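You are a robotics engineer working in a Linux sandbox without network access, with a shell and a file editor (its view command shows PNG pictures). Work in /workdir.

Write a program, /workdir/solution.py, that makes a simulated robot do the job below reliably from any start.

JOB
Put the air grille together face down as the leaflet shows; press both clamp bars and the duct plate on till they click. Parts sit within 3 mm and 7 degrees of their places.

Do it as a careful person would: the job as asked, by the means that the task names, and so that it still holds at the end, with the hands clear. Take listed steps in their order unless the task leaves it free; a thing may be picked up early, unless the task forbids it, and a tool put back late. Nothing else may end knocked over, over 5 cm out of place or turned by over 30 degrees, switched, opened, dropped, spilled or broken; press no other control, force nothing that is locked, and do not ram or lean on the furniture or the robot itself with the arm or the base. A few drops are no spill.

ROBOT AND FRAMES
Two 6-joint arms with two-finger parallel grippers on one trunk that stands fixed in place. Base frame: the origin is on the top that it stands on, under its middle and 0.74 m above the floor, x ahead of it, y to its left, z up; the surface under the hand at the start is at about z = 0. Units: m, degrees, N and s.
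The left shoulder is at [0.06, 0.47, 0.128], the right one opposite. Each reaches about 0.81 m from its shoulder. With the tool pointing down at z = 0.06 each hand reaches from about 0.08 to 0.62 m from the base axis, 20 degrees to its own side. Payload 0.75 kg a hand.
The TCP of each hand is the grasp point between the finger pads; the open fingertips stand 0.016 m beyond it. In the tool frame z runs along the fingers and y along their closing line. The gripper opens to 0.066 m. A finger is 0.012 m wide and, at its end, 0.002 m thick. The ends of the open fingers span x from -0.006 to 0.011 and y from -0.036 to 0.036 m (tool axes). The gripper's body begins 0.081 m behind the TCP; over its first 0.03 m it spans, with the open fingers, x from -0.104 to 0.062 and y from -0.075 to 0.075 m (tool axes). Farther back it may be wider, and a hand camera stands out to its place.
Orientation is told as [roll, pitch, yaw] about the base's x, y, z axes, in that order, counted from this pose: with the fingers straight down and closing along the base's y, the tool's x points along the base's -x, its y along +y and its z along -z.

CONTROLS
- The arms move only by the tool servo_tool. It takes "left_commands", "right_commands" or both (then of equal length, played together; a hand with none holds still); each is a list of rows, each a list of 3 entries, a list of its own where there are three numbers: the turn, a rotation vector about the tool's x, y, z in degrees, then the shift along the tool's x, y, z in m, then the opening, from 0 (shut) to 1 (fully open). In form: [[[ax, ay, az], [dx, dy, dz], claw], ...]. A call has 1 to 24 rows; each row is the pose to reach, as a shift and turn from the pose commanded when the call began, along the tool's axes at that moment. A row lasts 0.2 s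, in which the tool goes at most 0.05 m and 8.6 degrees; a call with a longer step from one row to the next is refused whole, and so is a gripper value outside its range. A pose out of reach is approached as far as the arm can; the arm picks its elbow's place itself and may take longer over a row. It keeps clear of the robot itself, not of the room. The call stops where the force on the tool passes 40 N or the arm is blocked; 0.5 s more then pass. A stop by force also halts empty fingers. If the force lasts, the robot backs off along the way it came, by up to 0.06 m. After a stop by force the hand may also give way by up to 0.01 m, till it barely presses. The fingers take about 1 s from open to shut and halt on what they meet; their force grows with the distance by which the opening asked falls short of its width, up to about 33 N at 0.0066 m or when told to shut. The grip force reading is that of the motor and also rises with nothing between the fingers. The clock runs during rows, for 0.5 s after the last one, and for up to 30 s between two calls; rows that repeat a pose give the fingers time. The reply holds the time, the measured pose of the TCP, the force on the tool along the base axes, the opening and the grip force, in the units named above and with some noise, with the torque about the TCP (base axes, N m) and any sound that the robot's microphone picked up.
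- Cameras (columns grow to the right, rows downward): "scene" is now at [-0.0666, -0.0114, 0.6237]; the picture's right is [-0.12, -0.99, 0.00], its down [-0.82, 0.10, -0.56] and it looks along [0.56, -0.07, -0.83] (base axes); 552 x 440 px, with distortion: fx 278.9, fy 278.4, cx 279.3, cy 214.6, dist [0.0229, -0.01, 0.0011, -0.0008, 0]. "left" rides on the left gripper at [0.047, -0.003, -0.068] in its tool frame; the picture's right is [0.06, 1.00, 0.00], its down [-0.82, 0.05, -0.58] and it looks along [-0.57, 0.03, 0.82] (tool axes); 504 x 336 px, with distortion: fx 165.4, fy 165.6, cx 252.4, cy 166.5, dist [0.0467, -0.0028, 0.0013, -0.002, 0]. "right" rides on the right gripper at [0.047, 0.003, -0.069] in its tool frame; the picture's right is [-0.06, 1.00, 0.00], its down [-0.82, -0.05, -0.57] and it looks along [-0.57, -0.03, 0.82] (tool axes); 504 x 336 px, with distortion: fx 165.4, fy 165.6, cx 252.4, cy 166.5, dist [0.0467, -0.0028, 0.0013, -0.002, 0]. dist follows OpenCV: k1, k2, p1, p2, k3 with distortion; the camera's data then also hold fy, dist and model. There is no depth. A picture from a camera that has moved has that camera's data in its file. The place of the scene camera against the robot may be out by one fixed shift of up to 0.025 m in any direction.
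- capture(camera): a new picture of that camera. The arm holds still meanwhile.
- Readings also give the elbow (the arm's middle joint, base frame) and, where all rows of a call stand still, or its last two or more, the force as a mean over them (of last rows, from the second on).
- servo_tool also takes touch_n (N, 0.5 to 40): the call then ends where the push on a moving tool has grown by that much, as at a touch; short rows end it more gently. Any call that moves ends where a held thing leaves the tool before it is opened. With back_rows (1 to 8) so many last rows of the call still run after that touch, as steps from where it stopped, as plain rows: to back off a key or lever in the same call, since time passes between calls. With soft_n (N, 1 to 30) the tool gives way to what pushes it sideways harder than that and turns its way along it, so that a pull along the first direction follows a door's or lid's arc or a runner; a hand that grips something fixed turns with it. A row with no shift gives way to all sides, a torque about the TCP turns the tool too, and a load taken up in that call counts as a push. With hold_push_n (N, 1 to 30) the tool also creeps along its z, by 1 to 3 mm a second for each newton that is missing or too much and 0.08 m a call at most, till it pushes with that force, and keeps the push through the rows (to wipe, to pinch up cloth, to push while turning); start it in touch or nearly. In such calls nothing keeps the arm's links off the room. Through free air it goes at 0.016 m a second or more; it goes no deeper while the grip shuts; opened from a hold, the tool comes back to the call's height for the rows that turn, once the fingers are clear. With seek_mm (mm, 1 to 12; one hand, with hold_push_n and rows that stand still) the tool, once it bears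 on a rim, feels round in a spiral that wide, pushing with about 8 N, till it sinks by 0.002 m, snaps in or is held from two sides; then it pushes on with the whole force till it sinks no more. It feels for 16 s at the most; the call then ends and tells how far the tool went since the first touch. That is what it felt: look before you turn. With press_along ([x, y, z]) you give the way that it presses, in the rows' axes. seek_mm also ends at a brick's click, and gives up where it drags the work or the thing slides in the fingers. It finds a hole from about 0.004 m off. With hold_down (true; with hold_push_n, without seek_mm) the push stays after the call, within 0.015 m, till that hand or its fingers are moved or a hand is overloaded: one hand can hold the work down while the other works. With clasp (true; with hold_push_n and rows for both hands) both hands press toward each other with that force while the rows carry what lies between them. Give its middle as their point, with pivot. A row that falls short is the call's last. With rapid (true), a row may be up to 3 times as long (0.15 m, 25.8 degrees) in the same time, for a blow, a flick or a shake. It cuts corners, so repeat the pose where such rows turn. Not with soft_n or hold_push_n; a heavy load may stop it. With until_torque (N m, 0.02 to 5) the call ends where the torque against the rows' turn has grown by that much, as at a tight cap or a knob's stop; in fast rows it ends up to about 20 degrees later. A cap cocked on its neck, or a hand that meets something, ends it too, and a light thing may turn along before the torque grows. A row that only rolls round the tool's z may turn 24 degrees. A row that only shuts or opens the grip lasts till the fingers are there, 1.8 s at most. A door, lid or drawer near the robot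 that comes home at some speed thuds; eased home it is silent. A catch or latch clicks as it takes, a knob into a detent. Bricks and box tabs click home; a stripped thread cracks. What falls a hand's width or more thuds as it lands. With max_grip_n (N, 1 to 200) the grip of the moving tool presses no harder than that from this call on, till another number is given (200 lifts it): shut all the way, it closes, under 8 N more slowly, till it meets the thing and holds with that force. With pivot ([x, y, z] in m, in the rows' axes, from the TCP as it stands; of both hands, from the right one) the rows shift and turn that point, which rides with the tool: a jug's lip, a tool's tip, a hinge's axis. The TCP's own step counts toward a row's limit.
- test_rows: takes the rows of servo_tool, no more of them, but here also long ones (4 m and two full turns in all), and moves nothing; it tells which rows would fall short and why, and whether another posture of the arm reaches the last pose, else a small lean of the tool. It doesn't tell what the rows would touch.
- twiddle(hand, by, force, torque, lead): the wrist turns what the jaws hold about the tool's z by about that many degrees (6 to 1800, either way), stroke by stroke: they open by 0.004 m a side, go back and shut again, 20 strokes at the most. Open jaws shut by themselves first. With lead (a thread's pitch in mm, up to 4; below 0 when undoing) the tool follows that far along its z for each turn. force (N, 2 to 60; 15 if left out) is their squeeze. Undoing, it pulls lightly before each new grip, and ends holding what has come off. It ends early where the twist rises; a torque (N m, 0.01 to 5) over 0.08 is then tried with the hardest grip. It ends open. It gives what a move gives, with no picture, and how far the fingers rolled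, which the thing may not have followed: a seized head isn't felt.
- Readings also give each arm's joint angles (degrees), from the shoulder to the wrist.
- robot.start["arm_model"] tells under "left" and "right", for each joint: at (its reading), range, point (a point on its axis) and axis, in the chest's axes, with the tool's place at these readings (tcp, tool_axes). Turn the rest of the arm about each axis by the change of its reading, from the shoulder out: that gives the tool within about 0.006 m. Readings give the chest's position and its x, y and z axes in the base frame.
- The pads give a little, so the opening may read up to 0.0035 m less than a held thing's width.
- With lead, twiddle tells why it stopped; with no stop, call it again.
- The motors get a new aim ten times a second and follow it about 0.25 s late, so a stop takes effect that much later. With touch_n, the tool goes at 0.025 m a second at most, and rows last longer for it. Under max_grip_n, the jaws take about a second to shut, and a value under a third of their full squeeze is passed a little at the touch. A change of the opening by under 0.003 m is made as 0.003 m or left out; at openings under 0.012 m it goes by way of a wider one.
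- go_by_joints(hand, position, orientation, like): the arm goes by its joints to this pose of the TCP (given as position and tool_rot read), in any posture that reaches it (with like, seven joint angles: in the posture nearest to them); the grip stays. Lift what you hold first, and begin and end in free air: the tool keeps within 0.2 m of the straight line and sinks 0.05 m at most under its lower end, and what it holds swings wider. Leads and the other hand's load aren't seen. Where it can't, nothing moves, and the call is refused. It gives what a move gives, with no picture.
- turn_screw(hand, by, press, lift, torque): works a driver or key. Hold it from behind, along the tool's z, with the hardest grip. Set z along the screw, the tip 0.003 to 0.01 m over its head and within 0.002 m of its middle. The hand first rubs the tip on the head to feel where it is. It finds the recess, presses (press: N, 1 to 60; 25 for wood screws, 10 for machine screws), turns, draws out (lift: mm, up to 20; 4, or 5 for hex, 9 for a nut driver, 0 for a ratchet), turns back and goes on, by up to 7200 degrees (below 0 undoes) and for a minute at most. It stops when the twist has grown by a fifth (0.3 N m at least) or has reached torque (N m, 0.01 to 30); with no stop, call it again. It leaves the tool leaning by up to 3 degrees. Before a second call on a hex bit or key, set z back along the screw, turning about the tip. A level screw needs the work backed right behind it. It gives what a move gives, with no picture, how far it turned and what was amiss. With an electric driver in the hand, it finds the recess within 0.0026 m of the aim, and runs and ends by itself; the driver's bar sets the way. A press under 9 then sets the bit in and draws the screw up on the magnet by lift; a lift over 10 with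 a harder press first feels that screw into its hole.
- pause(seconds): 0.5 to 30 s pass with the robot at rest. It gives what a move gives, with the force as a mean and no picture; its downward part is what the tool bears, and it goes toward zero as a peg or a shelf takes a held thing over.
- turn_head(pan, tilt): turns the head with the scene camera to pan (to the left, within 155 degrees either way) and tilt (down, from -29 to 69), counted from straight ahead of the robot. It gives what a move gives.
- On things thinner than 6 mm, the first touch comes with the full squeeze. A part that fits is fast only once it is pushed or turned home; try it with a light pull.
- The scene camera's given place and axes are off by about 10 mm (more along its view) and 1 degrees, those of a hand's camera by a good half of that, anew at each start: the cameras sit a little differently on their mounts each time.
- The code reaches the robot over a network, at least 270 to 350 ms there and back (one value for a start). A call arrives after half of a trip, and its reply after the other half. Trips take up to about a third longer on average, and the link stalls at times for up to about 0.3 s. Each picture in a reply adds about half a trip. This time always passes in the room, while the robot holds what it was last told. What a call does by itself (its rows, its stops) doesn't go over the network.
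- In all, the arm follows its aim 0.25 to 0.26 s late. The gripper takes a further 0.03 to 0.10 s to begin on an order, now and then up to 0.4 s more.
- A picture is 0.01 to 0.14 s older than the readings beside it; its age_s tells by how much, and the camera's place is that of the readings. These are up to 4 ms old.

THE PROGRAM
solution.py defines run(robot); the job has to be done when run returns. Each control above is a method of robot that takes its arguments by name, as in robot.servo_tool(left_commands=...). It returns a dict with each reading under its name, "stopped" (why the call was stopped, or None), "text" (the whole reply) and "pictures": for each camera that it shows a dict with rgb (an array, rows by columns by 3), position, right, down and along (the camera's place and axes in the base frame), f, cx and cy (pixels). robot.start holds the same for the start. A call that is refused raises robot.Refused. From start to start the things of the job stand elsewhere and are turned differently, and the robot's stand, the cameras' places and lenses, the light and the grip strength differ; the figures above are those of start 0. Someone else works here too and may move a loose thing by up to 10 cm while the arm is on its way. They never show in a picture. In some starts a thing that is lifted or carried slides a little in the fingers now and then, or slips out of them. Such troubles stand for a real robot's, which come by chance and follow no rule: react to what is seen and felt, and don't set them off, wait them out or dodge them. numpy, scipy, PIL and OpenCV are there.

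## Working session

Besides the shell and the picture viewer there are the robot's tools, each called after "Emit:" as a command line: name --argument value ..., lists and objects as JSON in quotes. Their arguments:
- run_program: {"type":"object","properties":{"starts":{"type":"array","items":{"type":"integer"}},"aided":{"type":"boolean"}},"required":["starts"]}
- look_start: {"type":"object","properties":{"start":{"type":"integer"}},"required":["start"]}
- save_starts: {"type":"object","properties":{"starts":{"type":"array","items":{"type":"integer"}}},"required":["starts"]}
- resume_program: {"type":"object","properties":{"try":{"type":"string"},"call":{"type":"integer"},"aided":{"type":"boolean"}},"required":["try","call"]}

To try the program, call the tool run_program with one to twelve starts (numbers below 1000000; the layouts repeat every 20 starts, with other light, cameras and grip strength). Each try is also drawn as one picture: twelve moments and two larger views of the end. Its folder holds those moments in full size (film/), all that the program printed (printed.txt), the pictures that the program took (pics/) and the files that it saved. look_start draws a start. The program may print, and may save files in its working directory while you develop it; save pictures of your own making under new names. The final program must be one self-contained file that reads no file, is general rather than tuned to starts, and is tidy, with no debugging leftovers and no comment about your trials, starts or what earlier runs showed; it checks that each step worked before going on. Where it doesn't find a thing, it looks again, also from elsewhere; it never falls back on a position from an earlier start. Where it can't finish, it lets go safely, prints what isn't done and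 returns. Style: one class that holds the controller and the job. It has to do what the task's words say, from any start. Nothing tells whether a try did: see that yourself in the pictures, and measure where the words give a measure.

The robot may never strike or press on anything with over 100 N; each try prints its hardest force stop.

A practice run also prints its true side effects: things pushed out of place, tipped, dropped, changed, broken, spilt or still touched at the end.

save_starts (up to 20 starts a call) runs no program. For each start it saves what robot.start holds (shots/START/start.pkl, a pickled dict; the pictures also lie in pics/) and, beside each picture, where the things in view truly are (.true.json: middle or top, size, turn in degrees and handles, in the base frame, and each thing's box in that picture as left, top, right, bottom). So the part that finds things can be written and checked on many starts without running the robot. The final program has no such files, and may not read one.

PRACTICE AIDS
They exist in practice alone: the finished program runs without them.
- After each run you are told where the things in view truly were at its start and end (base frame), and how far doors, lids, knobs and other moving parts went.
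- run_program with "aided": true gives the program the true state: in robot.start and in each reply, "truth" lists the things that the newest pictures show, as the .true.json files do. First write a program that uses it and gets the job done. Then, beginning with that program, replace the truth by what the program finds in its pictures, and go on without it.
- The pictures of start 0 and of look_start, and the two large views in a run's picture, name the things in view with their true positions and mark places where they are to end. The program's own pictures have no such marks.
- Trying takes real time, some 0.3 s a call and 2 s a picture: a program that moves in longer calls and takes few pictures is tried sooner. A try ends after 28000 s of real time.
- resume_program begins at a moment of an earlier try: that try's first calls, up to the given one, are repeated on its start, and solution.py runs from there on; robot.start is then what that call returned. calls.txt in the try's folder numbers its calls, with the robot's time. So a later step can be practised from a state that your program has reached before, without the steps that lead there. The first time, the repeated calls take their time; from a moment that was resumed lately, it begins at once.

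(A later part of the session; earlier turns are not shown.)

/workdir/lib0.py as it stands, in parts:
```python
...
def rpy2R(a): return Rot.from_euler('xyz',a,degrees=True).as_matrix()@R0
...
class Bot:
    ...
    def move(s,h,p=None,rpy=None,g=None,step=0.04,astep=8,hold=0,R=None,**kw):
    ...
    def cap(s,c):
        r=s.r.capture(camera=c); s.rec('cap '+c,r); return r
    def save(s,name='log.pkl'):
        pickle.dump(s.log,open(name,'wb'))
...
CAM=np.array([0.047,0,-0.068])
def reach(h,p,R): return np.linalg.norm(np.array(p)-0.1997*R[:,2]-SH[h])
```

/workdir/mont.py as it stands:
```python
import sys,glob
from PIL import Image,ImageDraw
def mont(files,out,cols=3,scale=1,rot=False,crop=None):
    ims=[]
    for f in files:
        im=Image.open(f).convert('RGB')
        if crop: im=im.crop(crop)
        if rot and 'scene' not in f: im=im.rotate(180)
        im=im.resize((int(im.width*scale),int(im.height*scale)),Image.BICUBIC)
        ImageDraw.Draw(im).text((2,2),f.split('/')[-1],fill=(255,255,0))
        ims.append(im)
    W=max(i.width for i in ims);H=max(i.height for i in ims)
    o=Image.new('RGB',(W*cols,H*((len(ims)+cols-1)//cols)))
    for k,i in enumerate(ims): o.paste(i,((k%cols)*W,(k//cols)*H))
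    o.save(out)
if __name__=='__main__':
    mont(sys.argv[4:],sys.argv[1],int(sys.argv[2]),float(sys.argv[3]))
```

View /workdir/v/a.png

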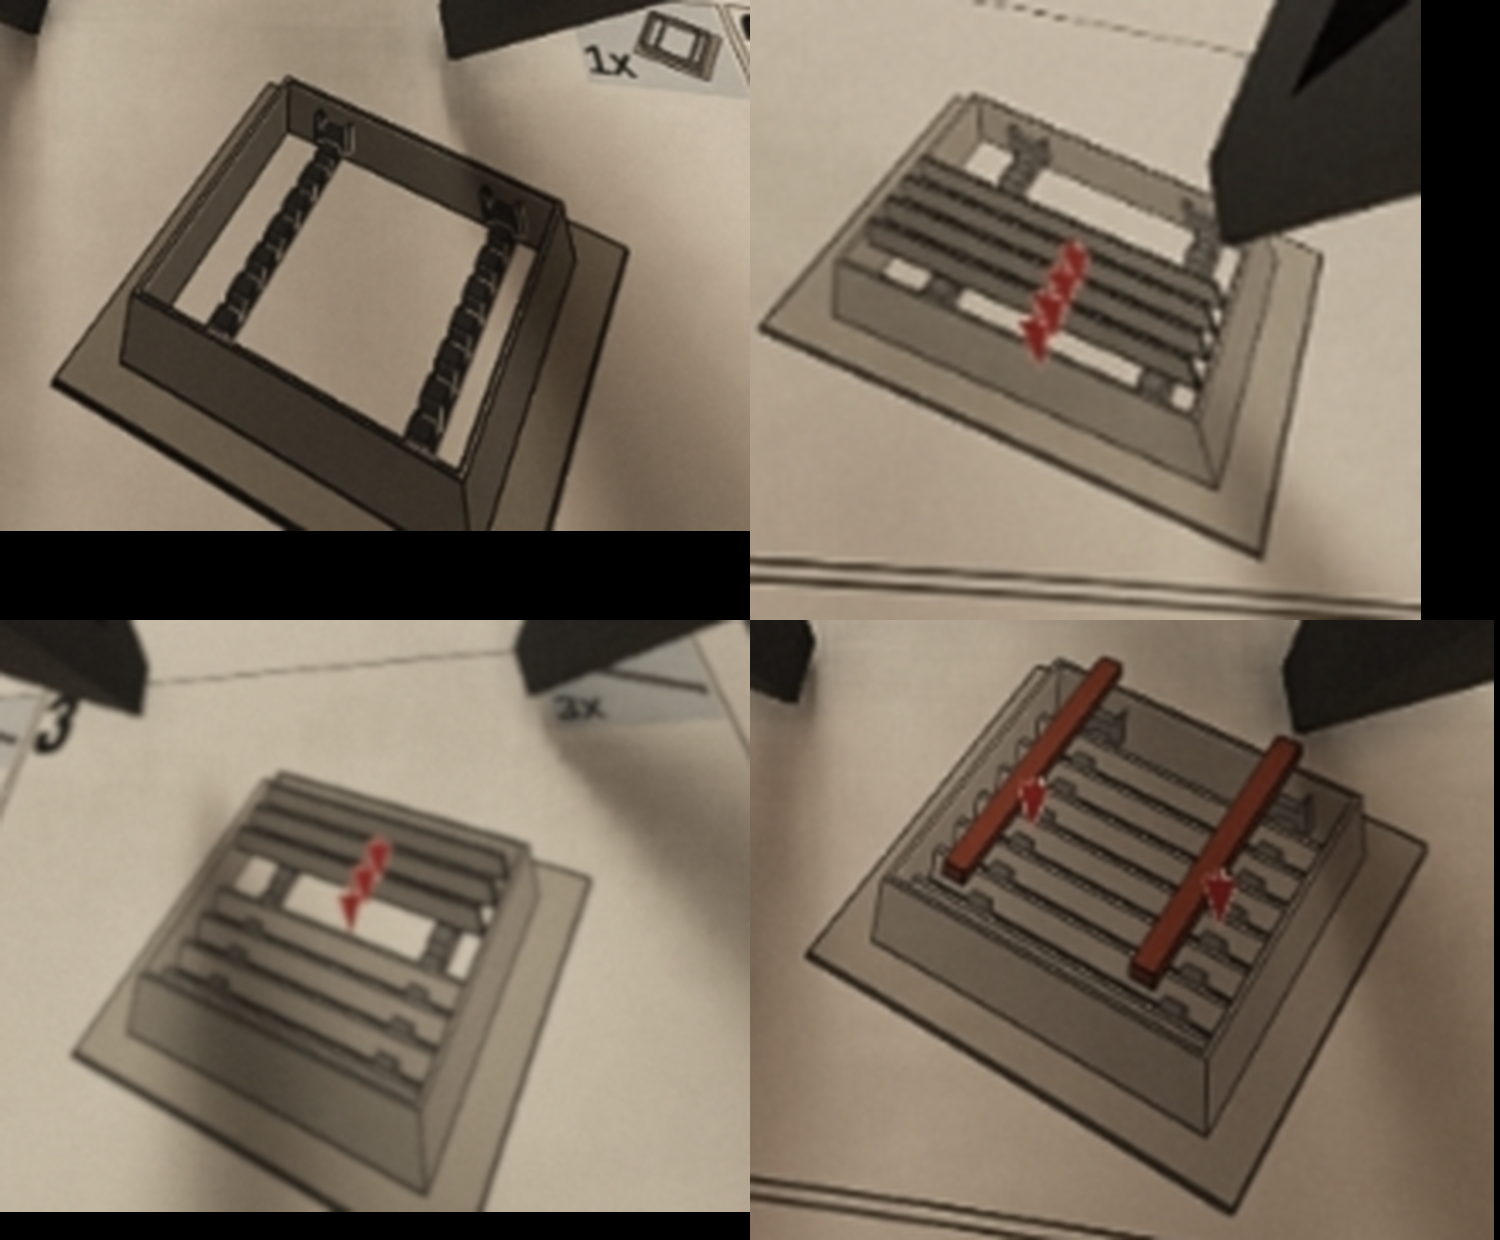

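View /workdir/v/b.png

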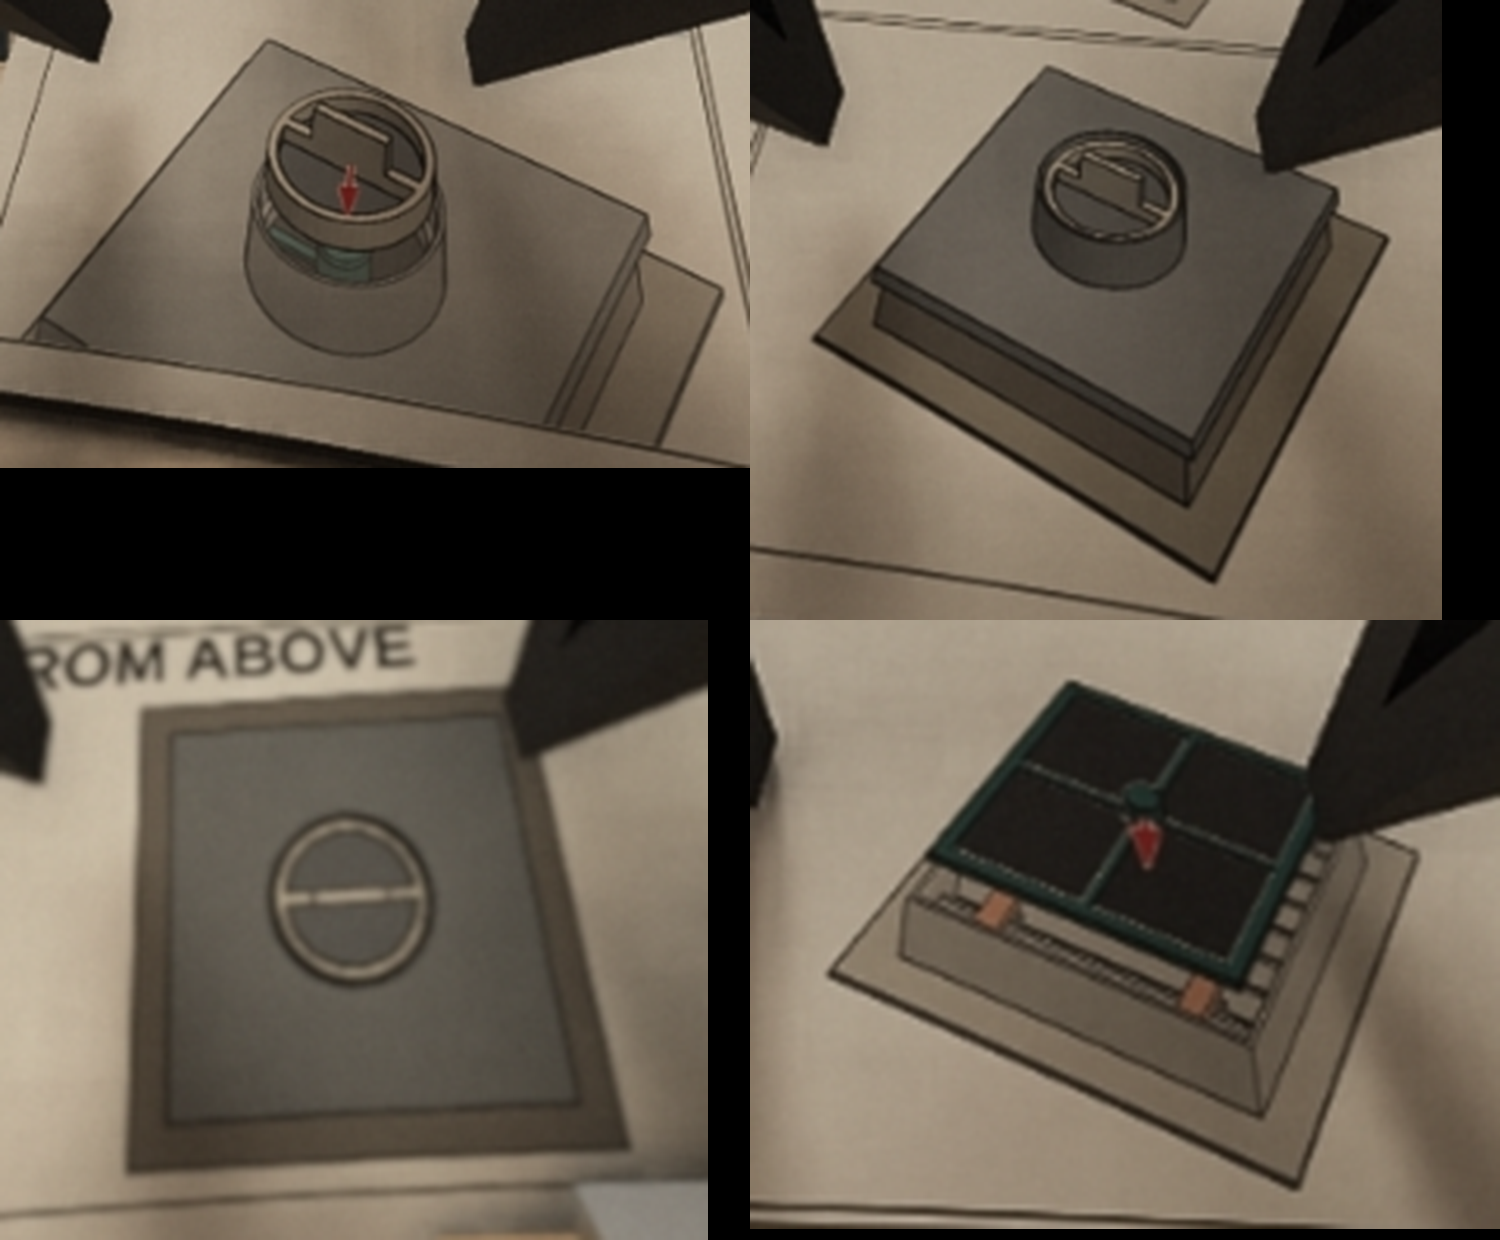

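```bash
cd /workdir; cat > explore_body.py <<'EOF'

def view(b,h,t,D,rpy,ang=15):
    R=rpy2R(rpy)
    d=R@np.array([-np.sin(np.radians(ang)),0,np.cos(np.radians(ang))])
    p=np.array(t)-d*D-R@CAM
    print('reach',reach(h,p,R),p)
    if reach(h,p,R)>0.597: return
    if b is None: return
    b.move(h,p,R=R,hold=2); b.cap(h)
def run(robot):
    b=Bot(robot) if robot else None
    if b:
        b.move('right',[0.3,-0.4,0.25],[0,0,0])
        b.move('left',[0.3,0.4,0.25],[0,0,0])
    h='left'
    view(b,h,[0.30,0.27,0.02],0.15,[0,0,0])
    view(b,h,[0.24,0.22,0.02],0.125,[0,0,0])
    view(b,h,[0.26,0.25,0.02],0.125,[0,0,-80])
    view(b,h,[0.44,0.25,0.02],0.125,[0,0,-80])
    view(b,h,[0.44,0.27,0.02],0.125,[0,0,0])
    view(b,h,[0.537,0.302,0.03],0.125,[0,0,0])
    view(b,h,[0.537,0.302,0.03],0.125,[0,-35,0])
    view(b,h,[0.537,0.302,0.03],0.125,[0,-30,-60])
    view(b,h,[0.335,0.02,0.02],0.2,[0,0,-84])
    view(b,h,[0.335,0.02,0.02],0.14,[0,0,-84])
    view(b,h,[0.335,0.0,0.02],0.14,[0,-20,-84])
    view(b,h,[0.37,-0.03,0.02],0.14,[0,-25,-84])
    view(b,h,[0.29,-0.03,0.02],0.14,[0,-25,-84])
    view(b,h,[0.335,0.02,0.02],0.15,[0,0,6])
    view(b,h,[0.335,0.07,0.02],0.14,[0,0,6])
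    view(b,h,[0.39,0.07,0.02],0.14,[0,-20,6])
    view(b,h,[0.335,0.02,0.02],0.2,[0,-30,-45])
    if b: b.move('left',[0.3,0.4,0.25],[0,0,0])
    h='right'
    view(b,h,[0.237,-0.291,0.02],0.15,[0,0,30])
    view(b,h,[0.237,-0.291,0.02],0.13,[0,-25,30])
    view(b,h,[0.485,-0.225,0.04],0.16,[0,0,0])
    view(b,h,[0.485,-0.225,0.04],0.13,[0,0,0])
    view(b,h,[0.485,-0.225,0.04],0.14,[0,-30,0])
    view(b,h,[0.485,-0.225,0.04],0.14,[0,-25,70])
    view(b,h,[0.335,0.02,0.02],0.15,[0,-10,96])
    if b: b.move('right',[0.3,-0.4,0.25],[0,0,0]); b.save()
EOF
cat lib0.py explore_body.py > solution.py; python3 -c "
from solution import *
run(None)"
```

```text
reach 0.3605746841385127 [0.30817714 0.27       0.09688887]
reach 0.34821088396429345 [0.25464762 0.22       0.07274073]
reach 0.3418217794603375 [0.26254353 0.23557491 0.07274073]
reach 0.4713361863689403 [0.44254353 0.23557491 0.07274073]
reach 0.4654136519872065 [0.45464762 0.27       0.07274073]
reach 0.5420270474598617 [0.55164762 0.302      0.08274073]
reach 0.40054215702113954 [0.51874779 0.302      0.0816042 ]
reach 0.44476918585326164 [0.53015742 0.31385169 0.08299862]
reach 0.5662588216944222 [0.33450205 0.02473771 0.14518517]
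reach 0.5601376128127737 [0.33612528 0.00929364 0.08722962]
reach 0.4939877259777581 [0.33365391 0.01280723 0.08685713]
reach 0.5164562897250696 [ 0.36804994 -0.01144644  0.08548035]
reach 0.4746057399478802 [ 0.28804994 -0.01144644  0.08548035]
reach 0.5570615726183017 [0.34313235 0.02085474 0.09688887]
reach 0.5157400373774104 [0.34570636 0.07112528 0.08722962]
reach 0.5004597950376384 [0.37719277 0.06865391 0.08685713]
reach 0.4053639252883871 [0.28782314 0.06717686 0.12603163]
reach 0.3095636832755122 [ 0.24408161 -0.28691143  0.09688887]
reach 0.2071210219506598 [ 0.22641034 -0.29711394  0.07781991]
reach 0.5336048802087004 [ 0.49058895 -0.225       0.12654813]
reach 0.5299351526586201 [ 0.49835352 -0.225       0.09757036]
reach 0.4154611088042284 [ 0.46070824 -0.225       0.10360522]
reach 0.44606379533246676 [ 0.47861936 -0.24253068  0.10548035]
reach 0.5551136446074143 [0.33555386 0.01473033 0.09714071]
```

Emit:
run_program --starts '[0]' --aided true

```text
start 0: the program ran to its end; ended at 77 s after 52 calls; force stops 0; side effects: none; picture: runs/005_start0/film.png
truly, at the start (base frame, m): grille frame middle [0.335, 0.02, 0.022], turned -84.0 degrees; grille slat middle [0.225, 0.27, 0.019], turned -90.0 degrees; grille slat middle [0.253, 0.27, 0.019], turned -90.0 degrees; grille slat middle [0.281, 0.27, 0.019], turned -90.0 degrees; grille slat middle [0.309, 0.27, 0.019], turned -90.0 degrees; grille slat middle [0.337, 0.27, 0.019], turned -90.0 degrees; grille slat middle [0.365, 0.27, 0.019], turned -90.0 degrees; grille slat middle [0.393, 0.27, 0.019], turned -90.0 degrees; filter cassette middle [0.237, -0.291, 0.021], turned 123.0 degrees; draught shutter middle [0.537, 0.302, 0.028], turned -70.0 degrees; clamp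 bar middle [0.427, 0.27, 0.014], turned 0.0 degrees; clamp bar middle [0.459, 0.27, 0.014], turned 0.0 degrees; duct plate middle [0.485, -0.225, 0.032], turned -90.0 degrees; grille slat board middle [0.38, 0.27, 0.009], turned -90.0 degrees; grille filter board middle [0.39, -0.225, 0.005], turned -90.0 degrees; air grille leaflet middle [0.676, 0.02, 0.133], turned -90.0 degrees
truly, at the end (base frame, m): grille frame middle [0.335, 0.02, 0.022], turned -84.0 degrees; grille slat middle [0.225, 0.27, 0.019], turned -90.0 degrees; grille slat middle [0.253, 0.27, 0.019], turned -90.0 degrees; grille slat middle [0.281, 0.27, 0.019], turned -90.0 degrees; grille slat middle [0.309, 0.27, 0.019], turned -90.0 degrees; grille slat middle [0.337, 0.27, 0.019], turned -90.0 degrees; grille slat middle [0.365, 0.27, 0.019], turned -90.0 degrees; grille slat middle [0.393, 0.27, 0.019], turned -90.0 degrees; filter cassette middle [0.237, -0.291, 0.021], turned 123.0 degrees; draught shutter middle [0.537, 0.302, 0.028], turned -70.0 degrees; clamp bar middle [0.427, 0.27, 0.014], turned 0.0 degrees; clamp bar middle [0.459, 0.27, 0.014], turned 0.0 degrees; duct plate middle [0.485, -0.225, 0.032], turned -90.0 degrees; grille slat board middle [0.38, 0.27, 0.009], turned -90.0 degrees; grille filter board middle [0.39, -0.225, 0.005], turned -90.0 degrees
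, 5.9, -0.2] g 0.0661 0.0 stop=None pics=[]
reach 0.5157400373774104 [0.34570636 0.07112528 0.08722962]
 t=45.5 left cmd [0.3457 0.0711 0.0872] [0. 0. 6.] got [0.3475, 0.0702, 0.0776] [1.3, -0.2, 6.2] F [6.0, -8.1, -0.5] g 0.0661 0.1 stop=None pics=[]
reach 0.5004597950376384 [0.37719277 0.06865391 0.08685713]
 t=47.8 left cmd [0.3772 0.0687 0.0869] [ -0. -20.   6.] got [0.38, 0.0702, 0.0777] [1.2, -19.9, 5.7] F [5.0, -8.4, -0.5] g 0.0661 0.0 stop=None pics=[]
reach 0.4053639252883871 [0.28782314 0.06717686 0.12603163]
 t=50.8 left cmd [0.2878 0.0672 0.126 ] [  0. -30. -45.] got [0.2914, 0.0689, 0.1199] [1.0, -29.4, -45.0] F [2.6, -5.9, -0.7] g 0.0661 0.0 stop=None pics=[]
 t=53.9 left cmd [0.3  0.4  0.25] [0. 0. 0.] got [0.2989, 0.4005, 0.2471] [-0.1, 0.2, 0.2] F [-0.8, 0.4, -2.1] g 0.0661 0.0 stop=None pics=[]
reach 0.3095636832755122 [ 0.24408161 -0.28691143  0.09688887]
 t=56.2 right cmd [ 0.2441 -0.2869  0.0969] [ 0.  0. 30.] got [0.2446, -0.2833, 0.1027] [0.5, -1.0, 29.8] F [0.6, 1.3, 3.4] g 0.0661 0.1 stop=None pics=[]
reach 0.2071210219506598 [ 0.22641034 -0.29711394  0.07781991]
 t=58.7 right cmd [ 0.2264 -0.2971  0.0778] [ -0. -25.  30.] got [0.2285, -0.295, 0.0799] [0.6, -25.5, 29.6] F [3.5, 3.2, 1.6] g 0.0661 0.1 stop=None pics=[]
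reach 0.5336048802087004 [ 0.49058895 -0.225       0.12654813]
 t=61.7 right cmd [ 0.4906 -0.225   0.1265] [0. 0. 0.] got [0.4861, -0.2236, 0.126] [0.5, 0.2, 0.7] F [-7.5, -4.9, -2.0] g 0.0661 0.1 stop=None pics=[]
reach 0.5299351526586201 [ 0.49835352 -0.225       0.09757036]
 t=63.6 right cmd [ 0.4984 -0.225   0.0976] [0. 0. 0.] got [0.4977, -0.2212, 0.1024] [0.9, -0.6, 0.2] F [1.3, 1.2, 1.7] g 0.0661 0.0 stop=None pics=[]
reach 0.4154611088042284 [ 0.46070824 -0.225       0.10360522]
 t=66.1 right cmd [ 0.4607 -0.225   0.1036] [  0. -30.   0.] got [0.4622, -0.225, 0.099] [0.0, -29.0, 0.0] F [6.4, 4.7, -0.8] g 0.0661 0.1 stop=None pics=[]
reach 0.44606379533246676 [ 0.47861936 -0.24253068  0.10548035]
 t=69.6 right cmd [ 0.4786 -0.2425  0.1055] [  0. -25.  70.] got [0.474, -0.2403, 0.1047] [0.7, -25.4, 69.9] F [-8.0, -1.1, -0.8] g 0.0661 0.1 stop=None pics=[]
reach 0.5551136446074143 [0.33555386 0.01473033 0.09714071]
 t=72.8 right cmd [0.3356 0.0147 0.0971] [  0. -10.  96.] got [0.3327, 0.0135, 0.0974] [-0.2, -9.9, 96.6] F [-4.6, -9.1, -1.5] g 0.0661 0.0 stop=None pics=[]
 t=76.7 right cmd [ 0.3  -0.4   0.25] [0. 0. 0.] got [0.2989, -0.3992, 0.2476] [0.9, 0.2, 0.6] F [2.6, -0.3, 0.7] g 0.0661 0.1 stop=None pics=[]
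```

```bash
cd /workdir; python3 -c "
from mont import *
F=sorted(glob.glob('runs/005_start0/pics/*.png'))[3:]
print(F)
mont(F[:12],'v/a.png',3,1,True);mont(F[12:],'v/b.png',3,1,True)"
```

```text
['runs/005_start0/pics/005_left.png', 'runs/005_start0/pics/007_left.png', 'runs/005_start0/pics/010_left.png', 'runs/005_start0/pics/012_left.png', 'runs/005_start0/pics/015_left.png', 'runs/005_start0/pics/017_left.png', 'runs/005_start0/pics/019_left.png', 'runs/005_start0/pics/022_left.png', 'runs/005_start0/pics/025_left.png', 'runs/005_start0/pics/027_left.png', 'runs/005_start0/pics/029_left.png', 'runs/005_start0/pics/032_left.png', 'runs/005_start0/pics/034_left.png', 'runs/005_start0/pics/037_left.png', 'runs/005_start0/pics/039_left.png', 'runs/005_start0/pics/041_left.png', 'runs/005_start0/pics/044_left.png', 'runs/005_start0/pics/048_right.png', 'runs/005_start0/pics/050_right.png', 'runs/005_start0/pics/053_right.png', 'runs/005_start0/pics/055_right.png', 'runs/005_start0/pics/057_right.png', 'runs/005_start0/pics/060_right.png', 'runs/005_start0/pics/062_right.png']
```

View /workdir/v/a.png

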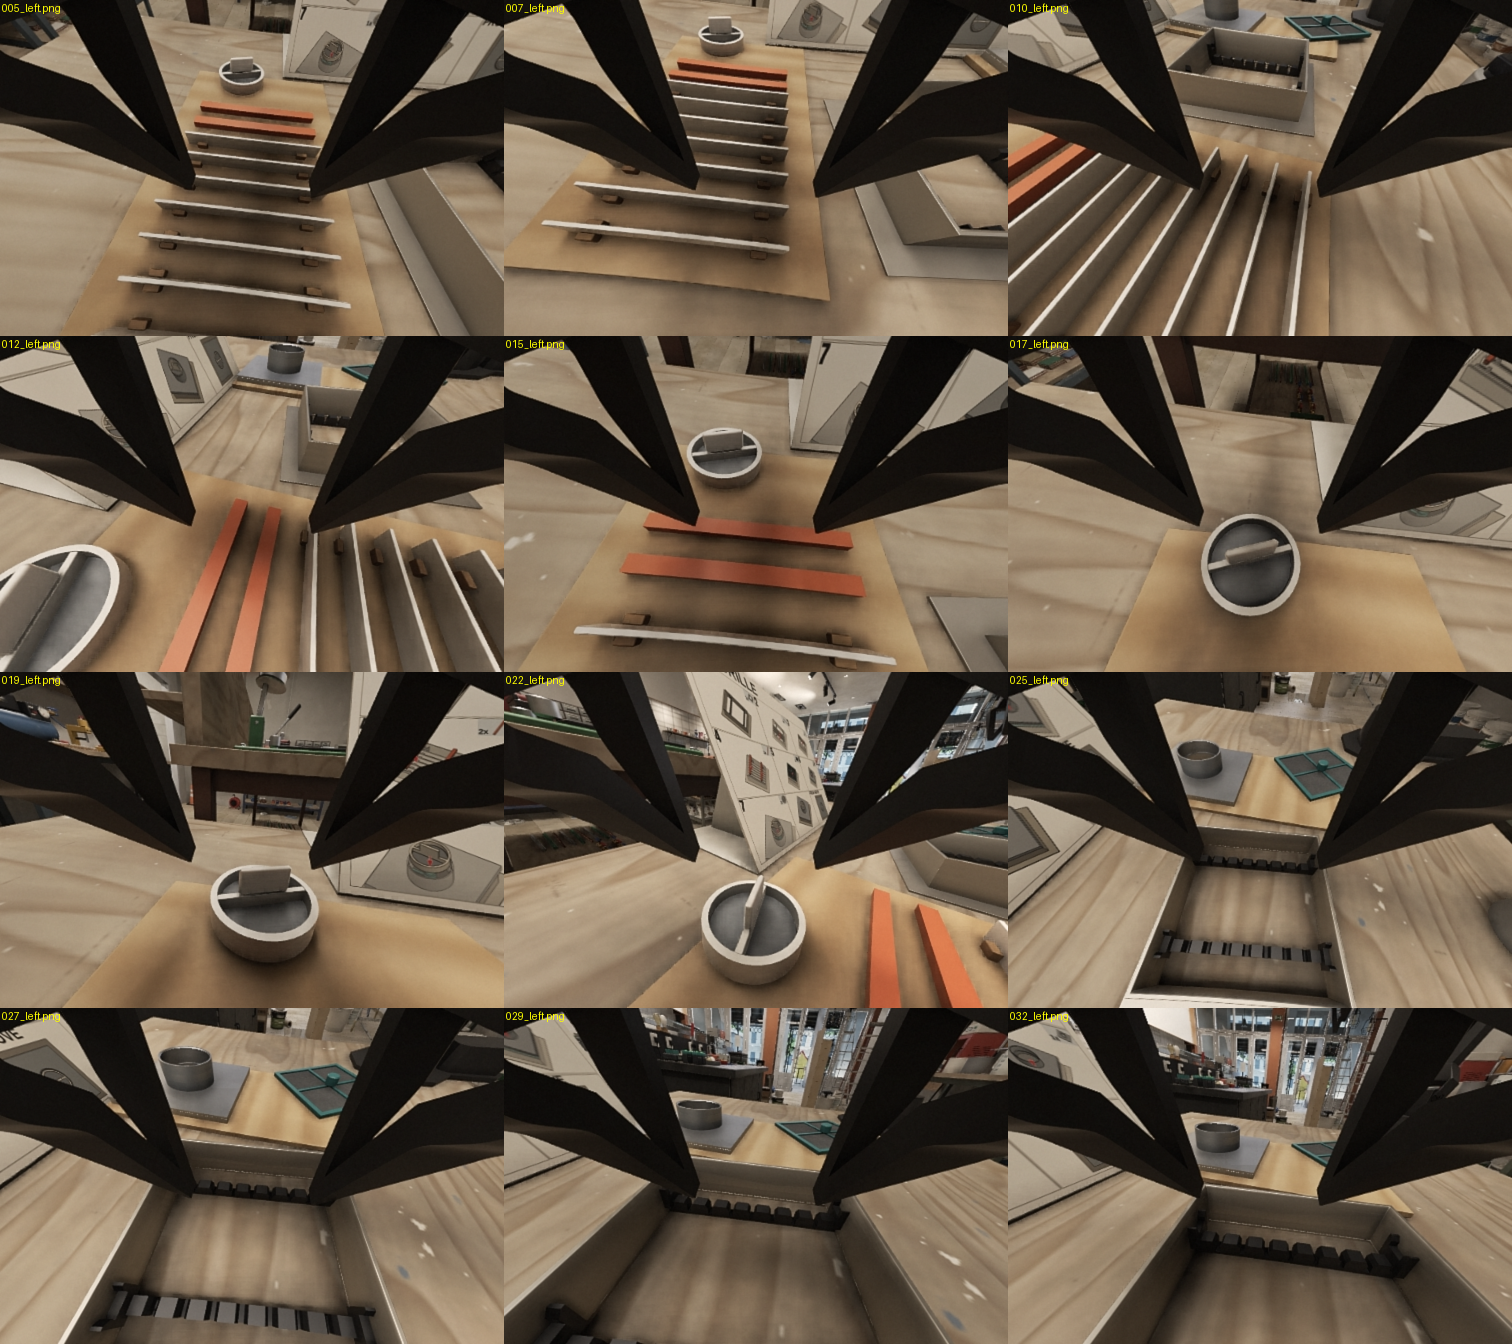

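View /workdir/v/b.png

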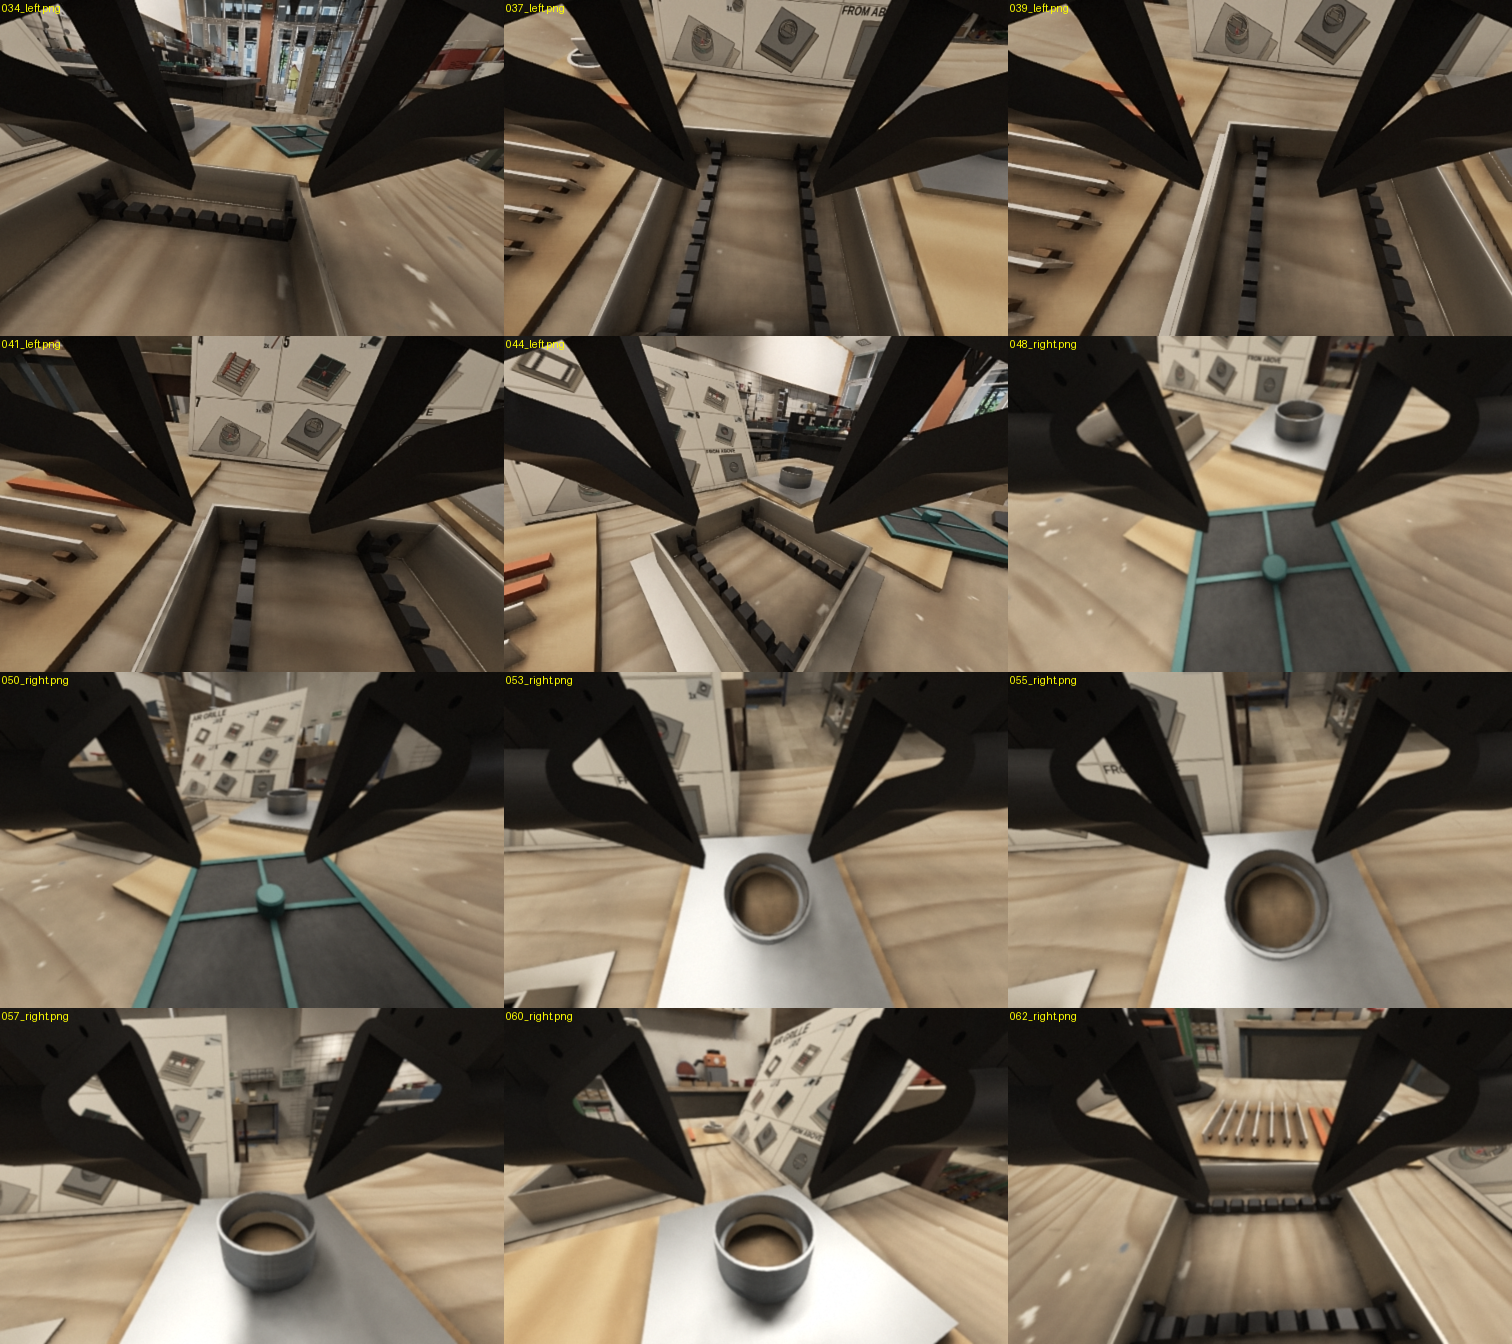

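```bash
cd /workdir; cat > zoom.py <<'EOF'
from PIL import Image, ImageDraw
import numpy as np
def z(f,box,s=6,gamma=1,rot=True,grid=False):
    im=Image.open(f).convert('RGB')
    if rot: im=im.rotate(180)
    im=im.crop(box)
    a=(np.asarray(im)/255.)**gamma
    im=Image.fromarray((a*255).astype('uint8')).resize((int(im.width*s),int(im.height*s)),Image.BICUBIC)
    if grid:
        d=ImageDraw.Draw(im)
        for x in range(-(-box[0]//10)*10,box[2],10): d.line([((x-box[0]+.5)*s,0),((x-box[0]+.5)*s,8)],fill='yellow'); d.text(((x-box[0]+.5)*s,8),str(x),fill='yellow')
        for y in range(-(-box[1]//10)*10,box[3],10): d.line([(0,(y-box[1]+.5)*s),(8,(y-box[1]+.5)*s)],fill='yellow'); d.text((8,(y-box[1]+.5)*s),str(y),fill='yellow')
    return im
def stack(ims,out,cols=1):
    rows=[ims[i:i+cols] for i in range(0,len(ims),cols)]
    W=max(sum(i.width for i in r) for r in rows);H=sum(max(i.height for i in r) for r in rows)
    o=Image.new('RGB',(W,H));y=0
    for r in rows:
        x=0
        for i in r: o.paste(i,(x,y));x+=i.width
        y+=max(i.height for i in r)
    o.save(out)
EOF
python3 -c "
from zoom import *
P='runs/005_start0/pics/'
stack([z(P+'027_left.png',(80,260,400,336),5,0.5),z(P+'034_left.png',(50,155,330,250),5.7,0.5),z(P+'025_left.png',(110,245,360,336),6,0.5)],'v/a.png')
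stack([z(P+'041_left.png',(130,160,504,336),4.2,0.5),z(P+'044_left.png',(120,150,400,336),4.5,0.5)],'v/b.png')
"
```

```text
(no output)
```

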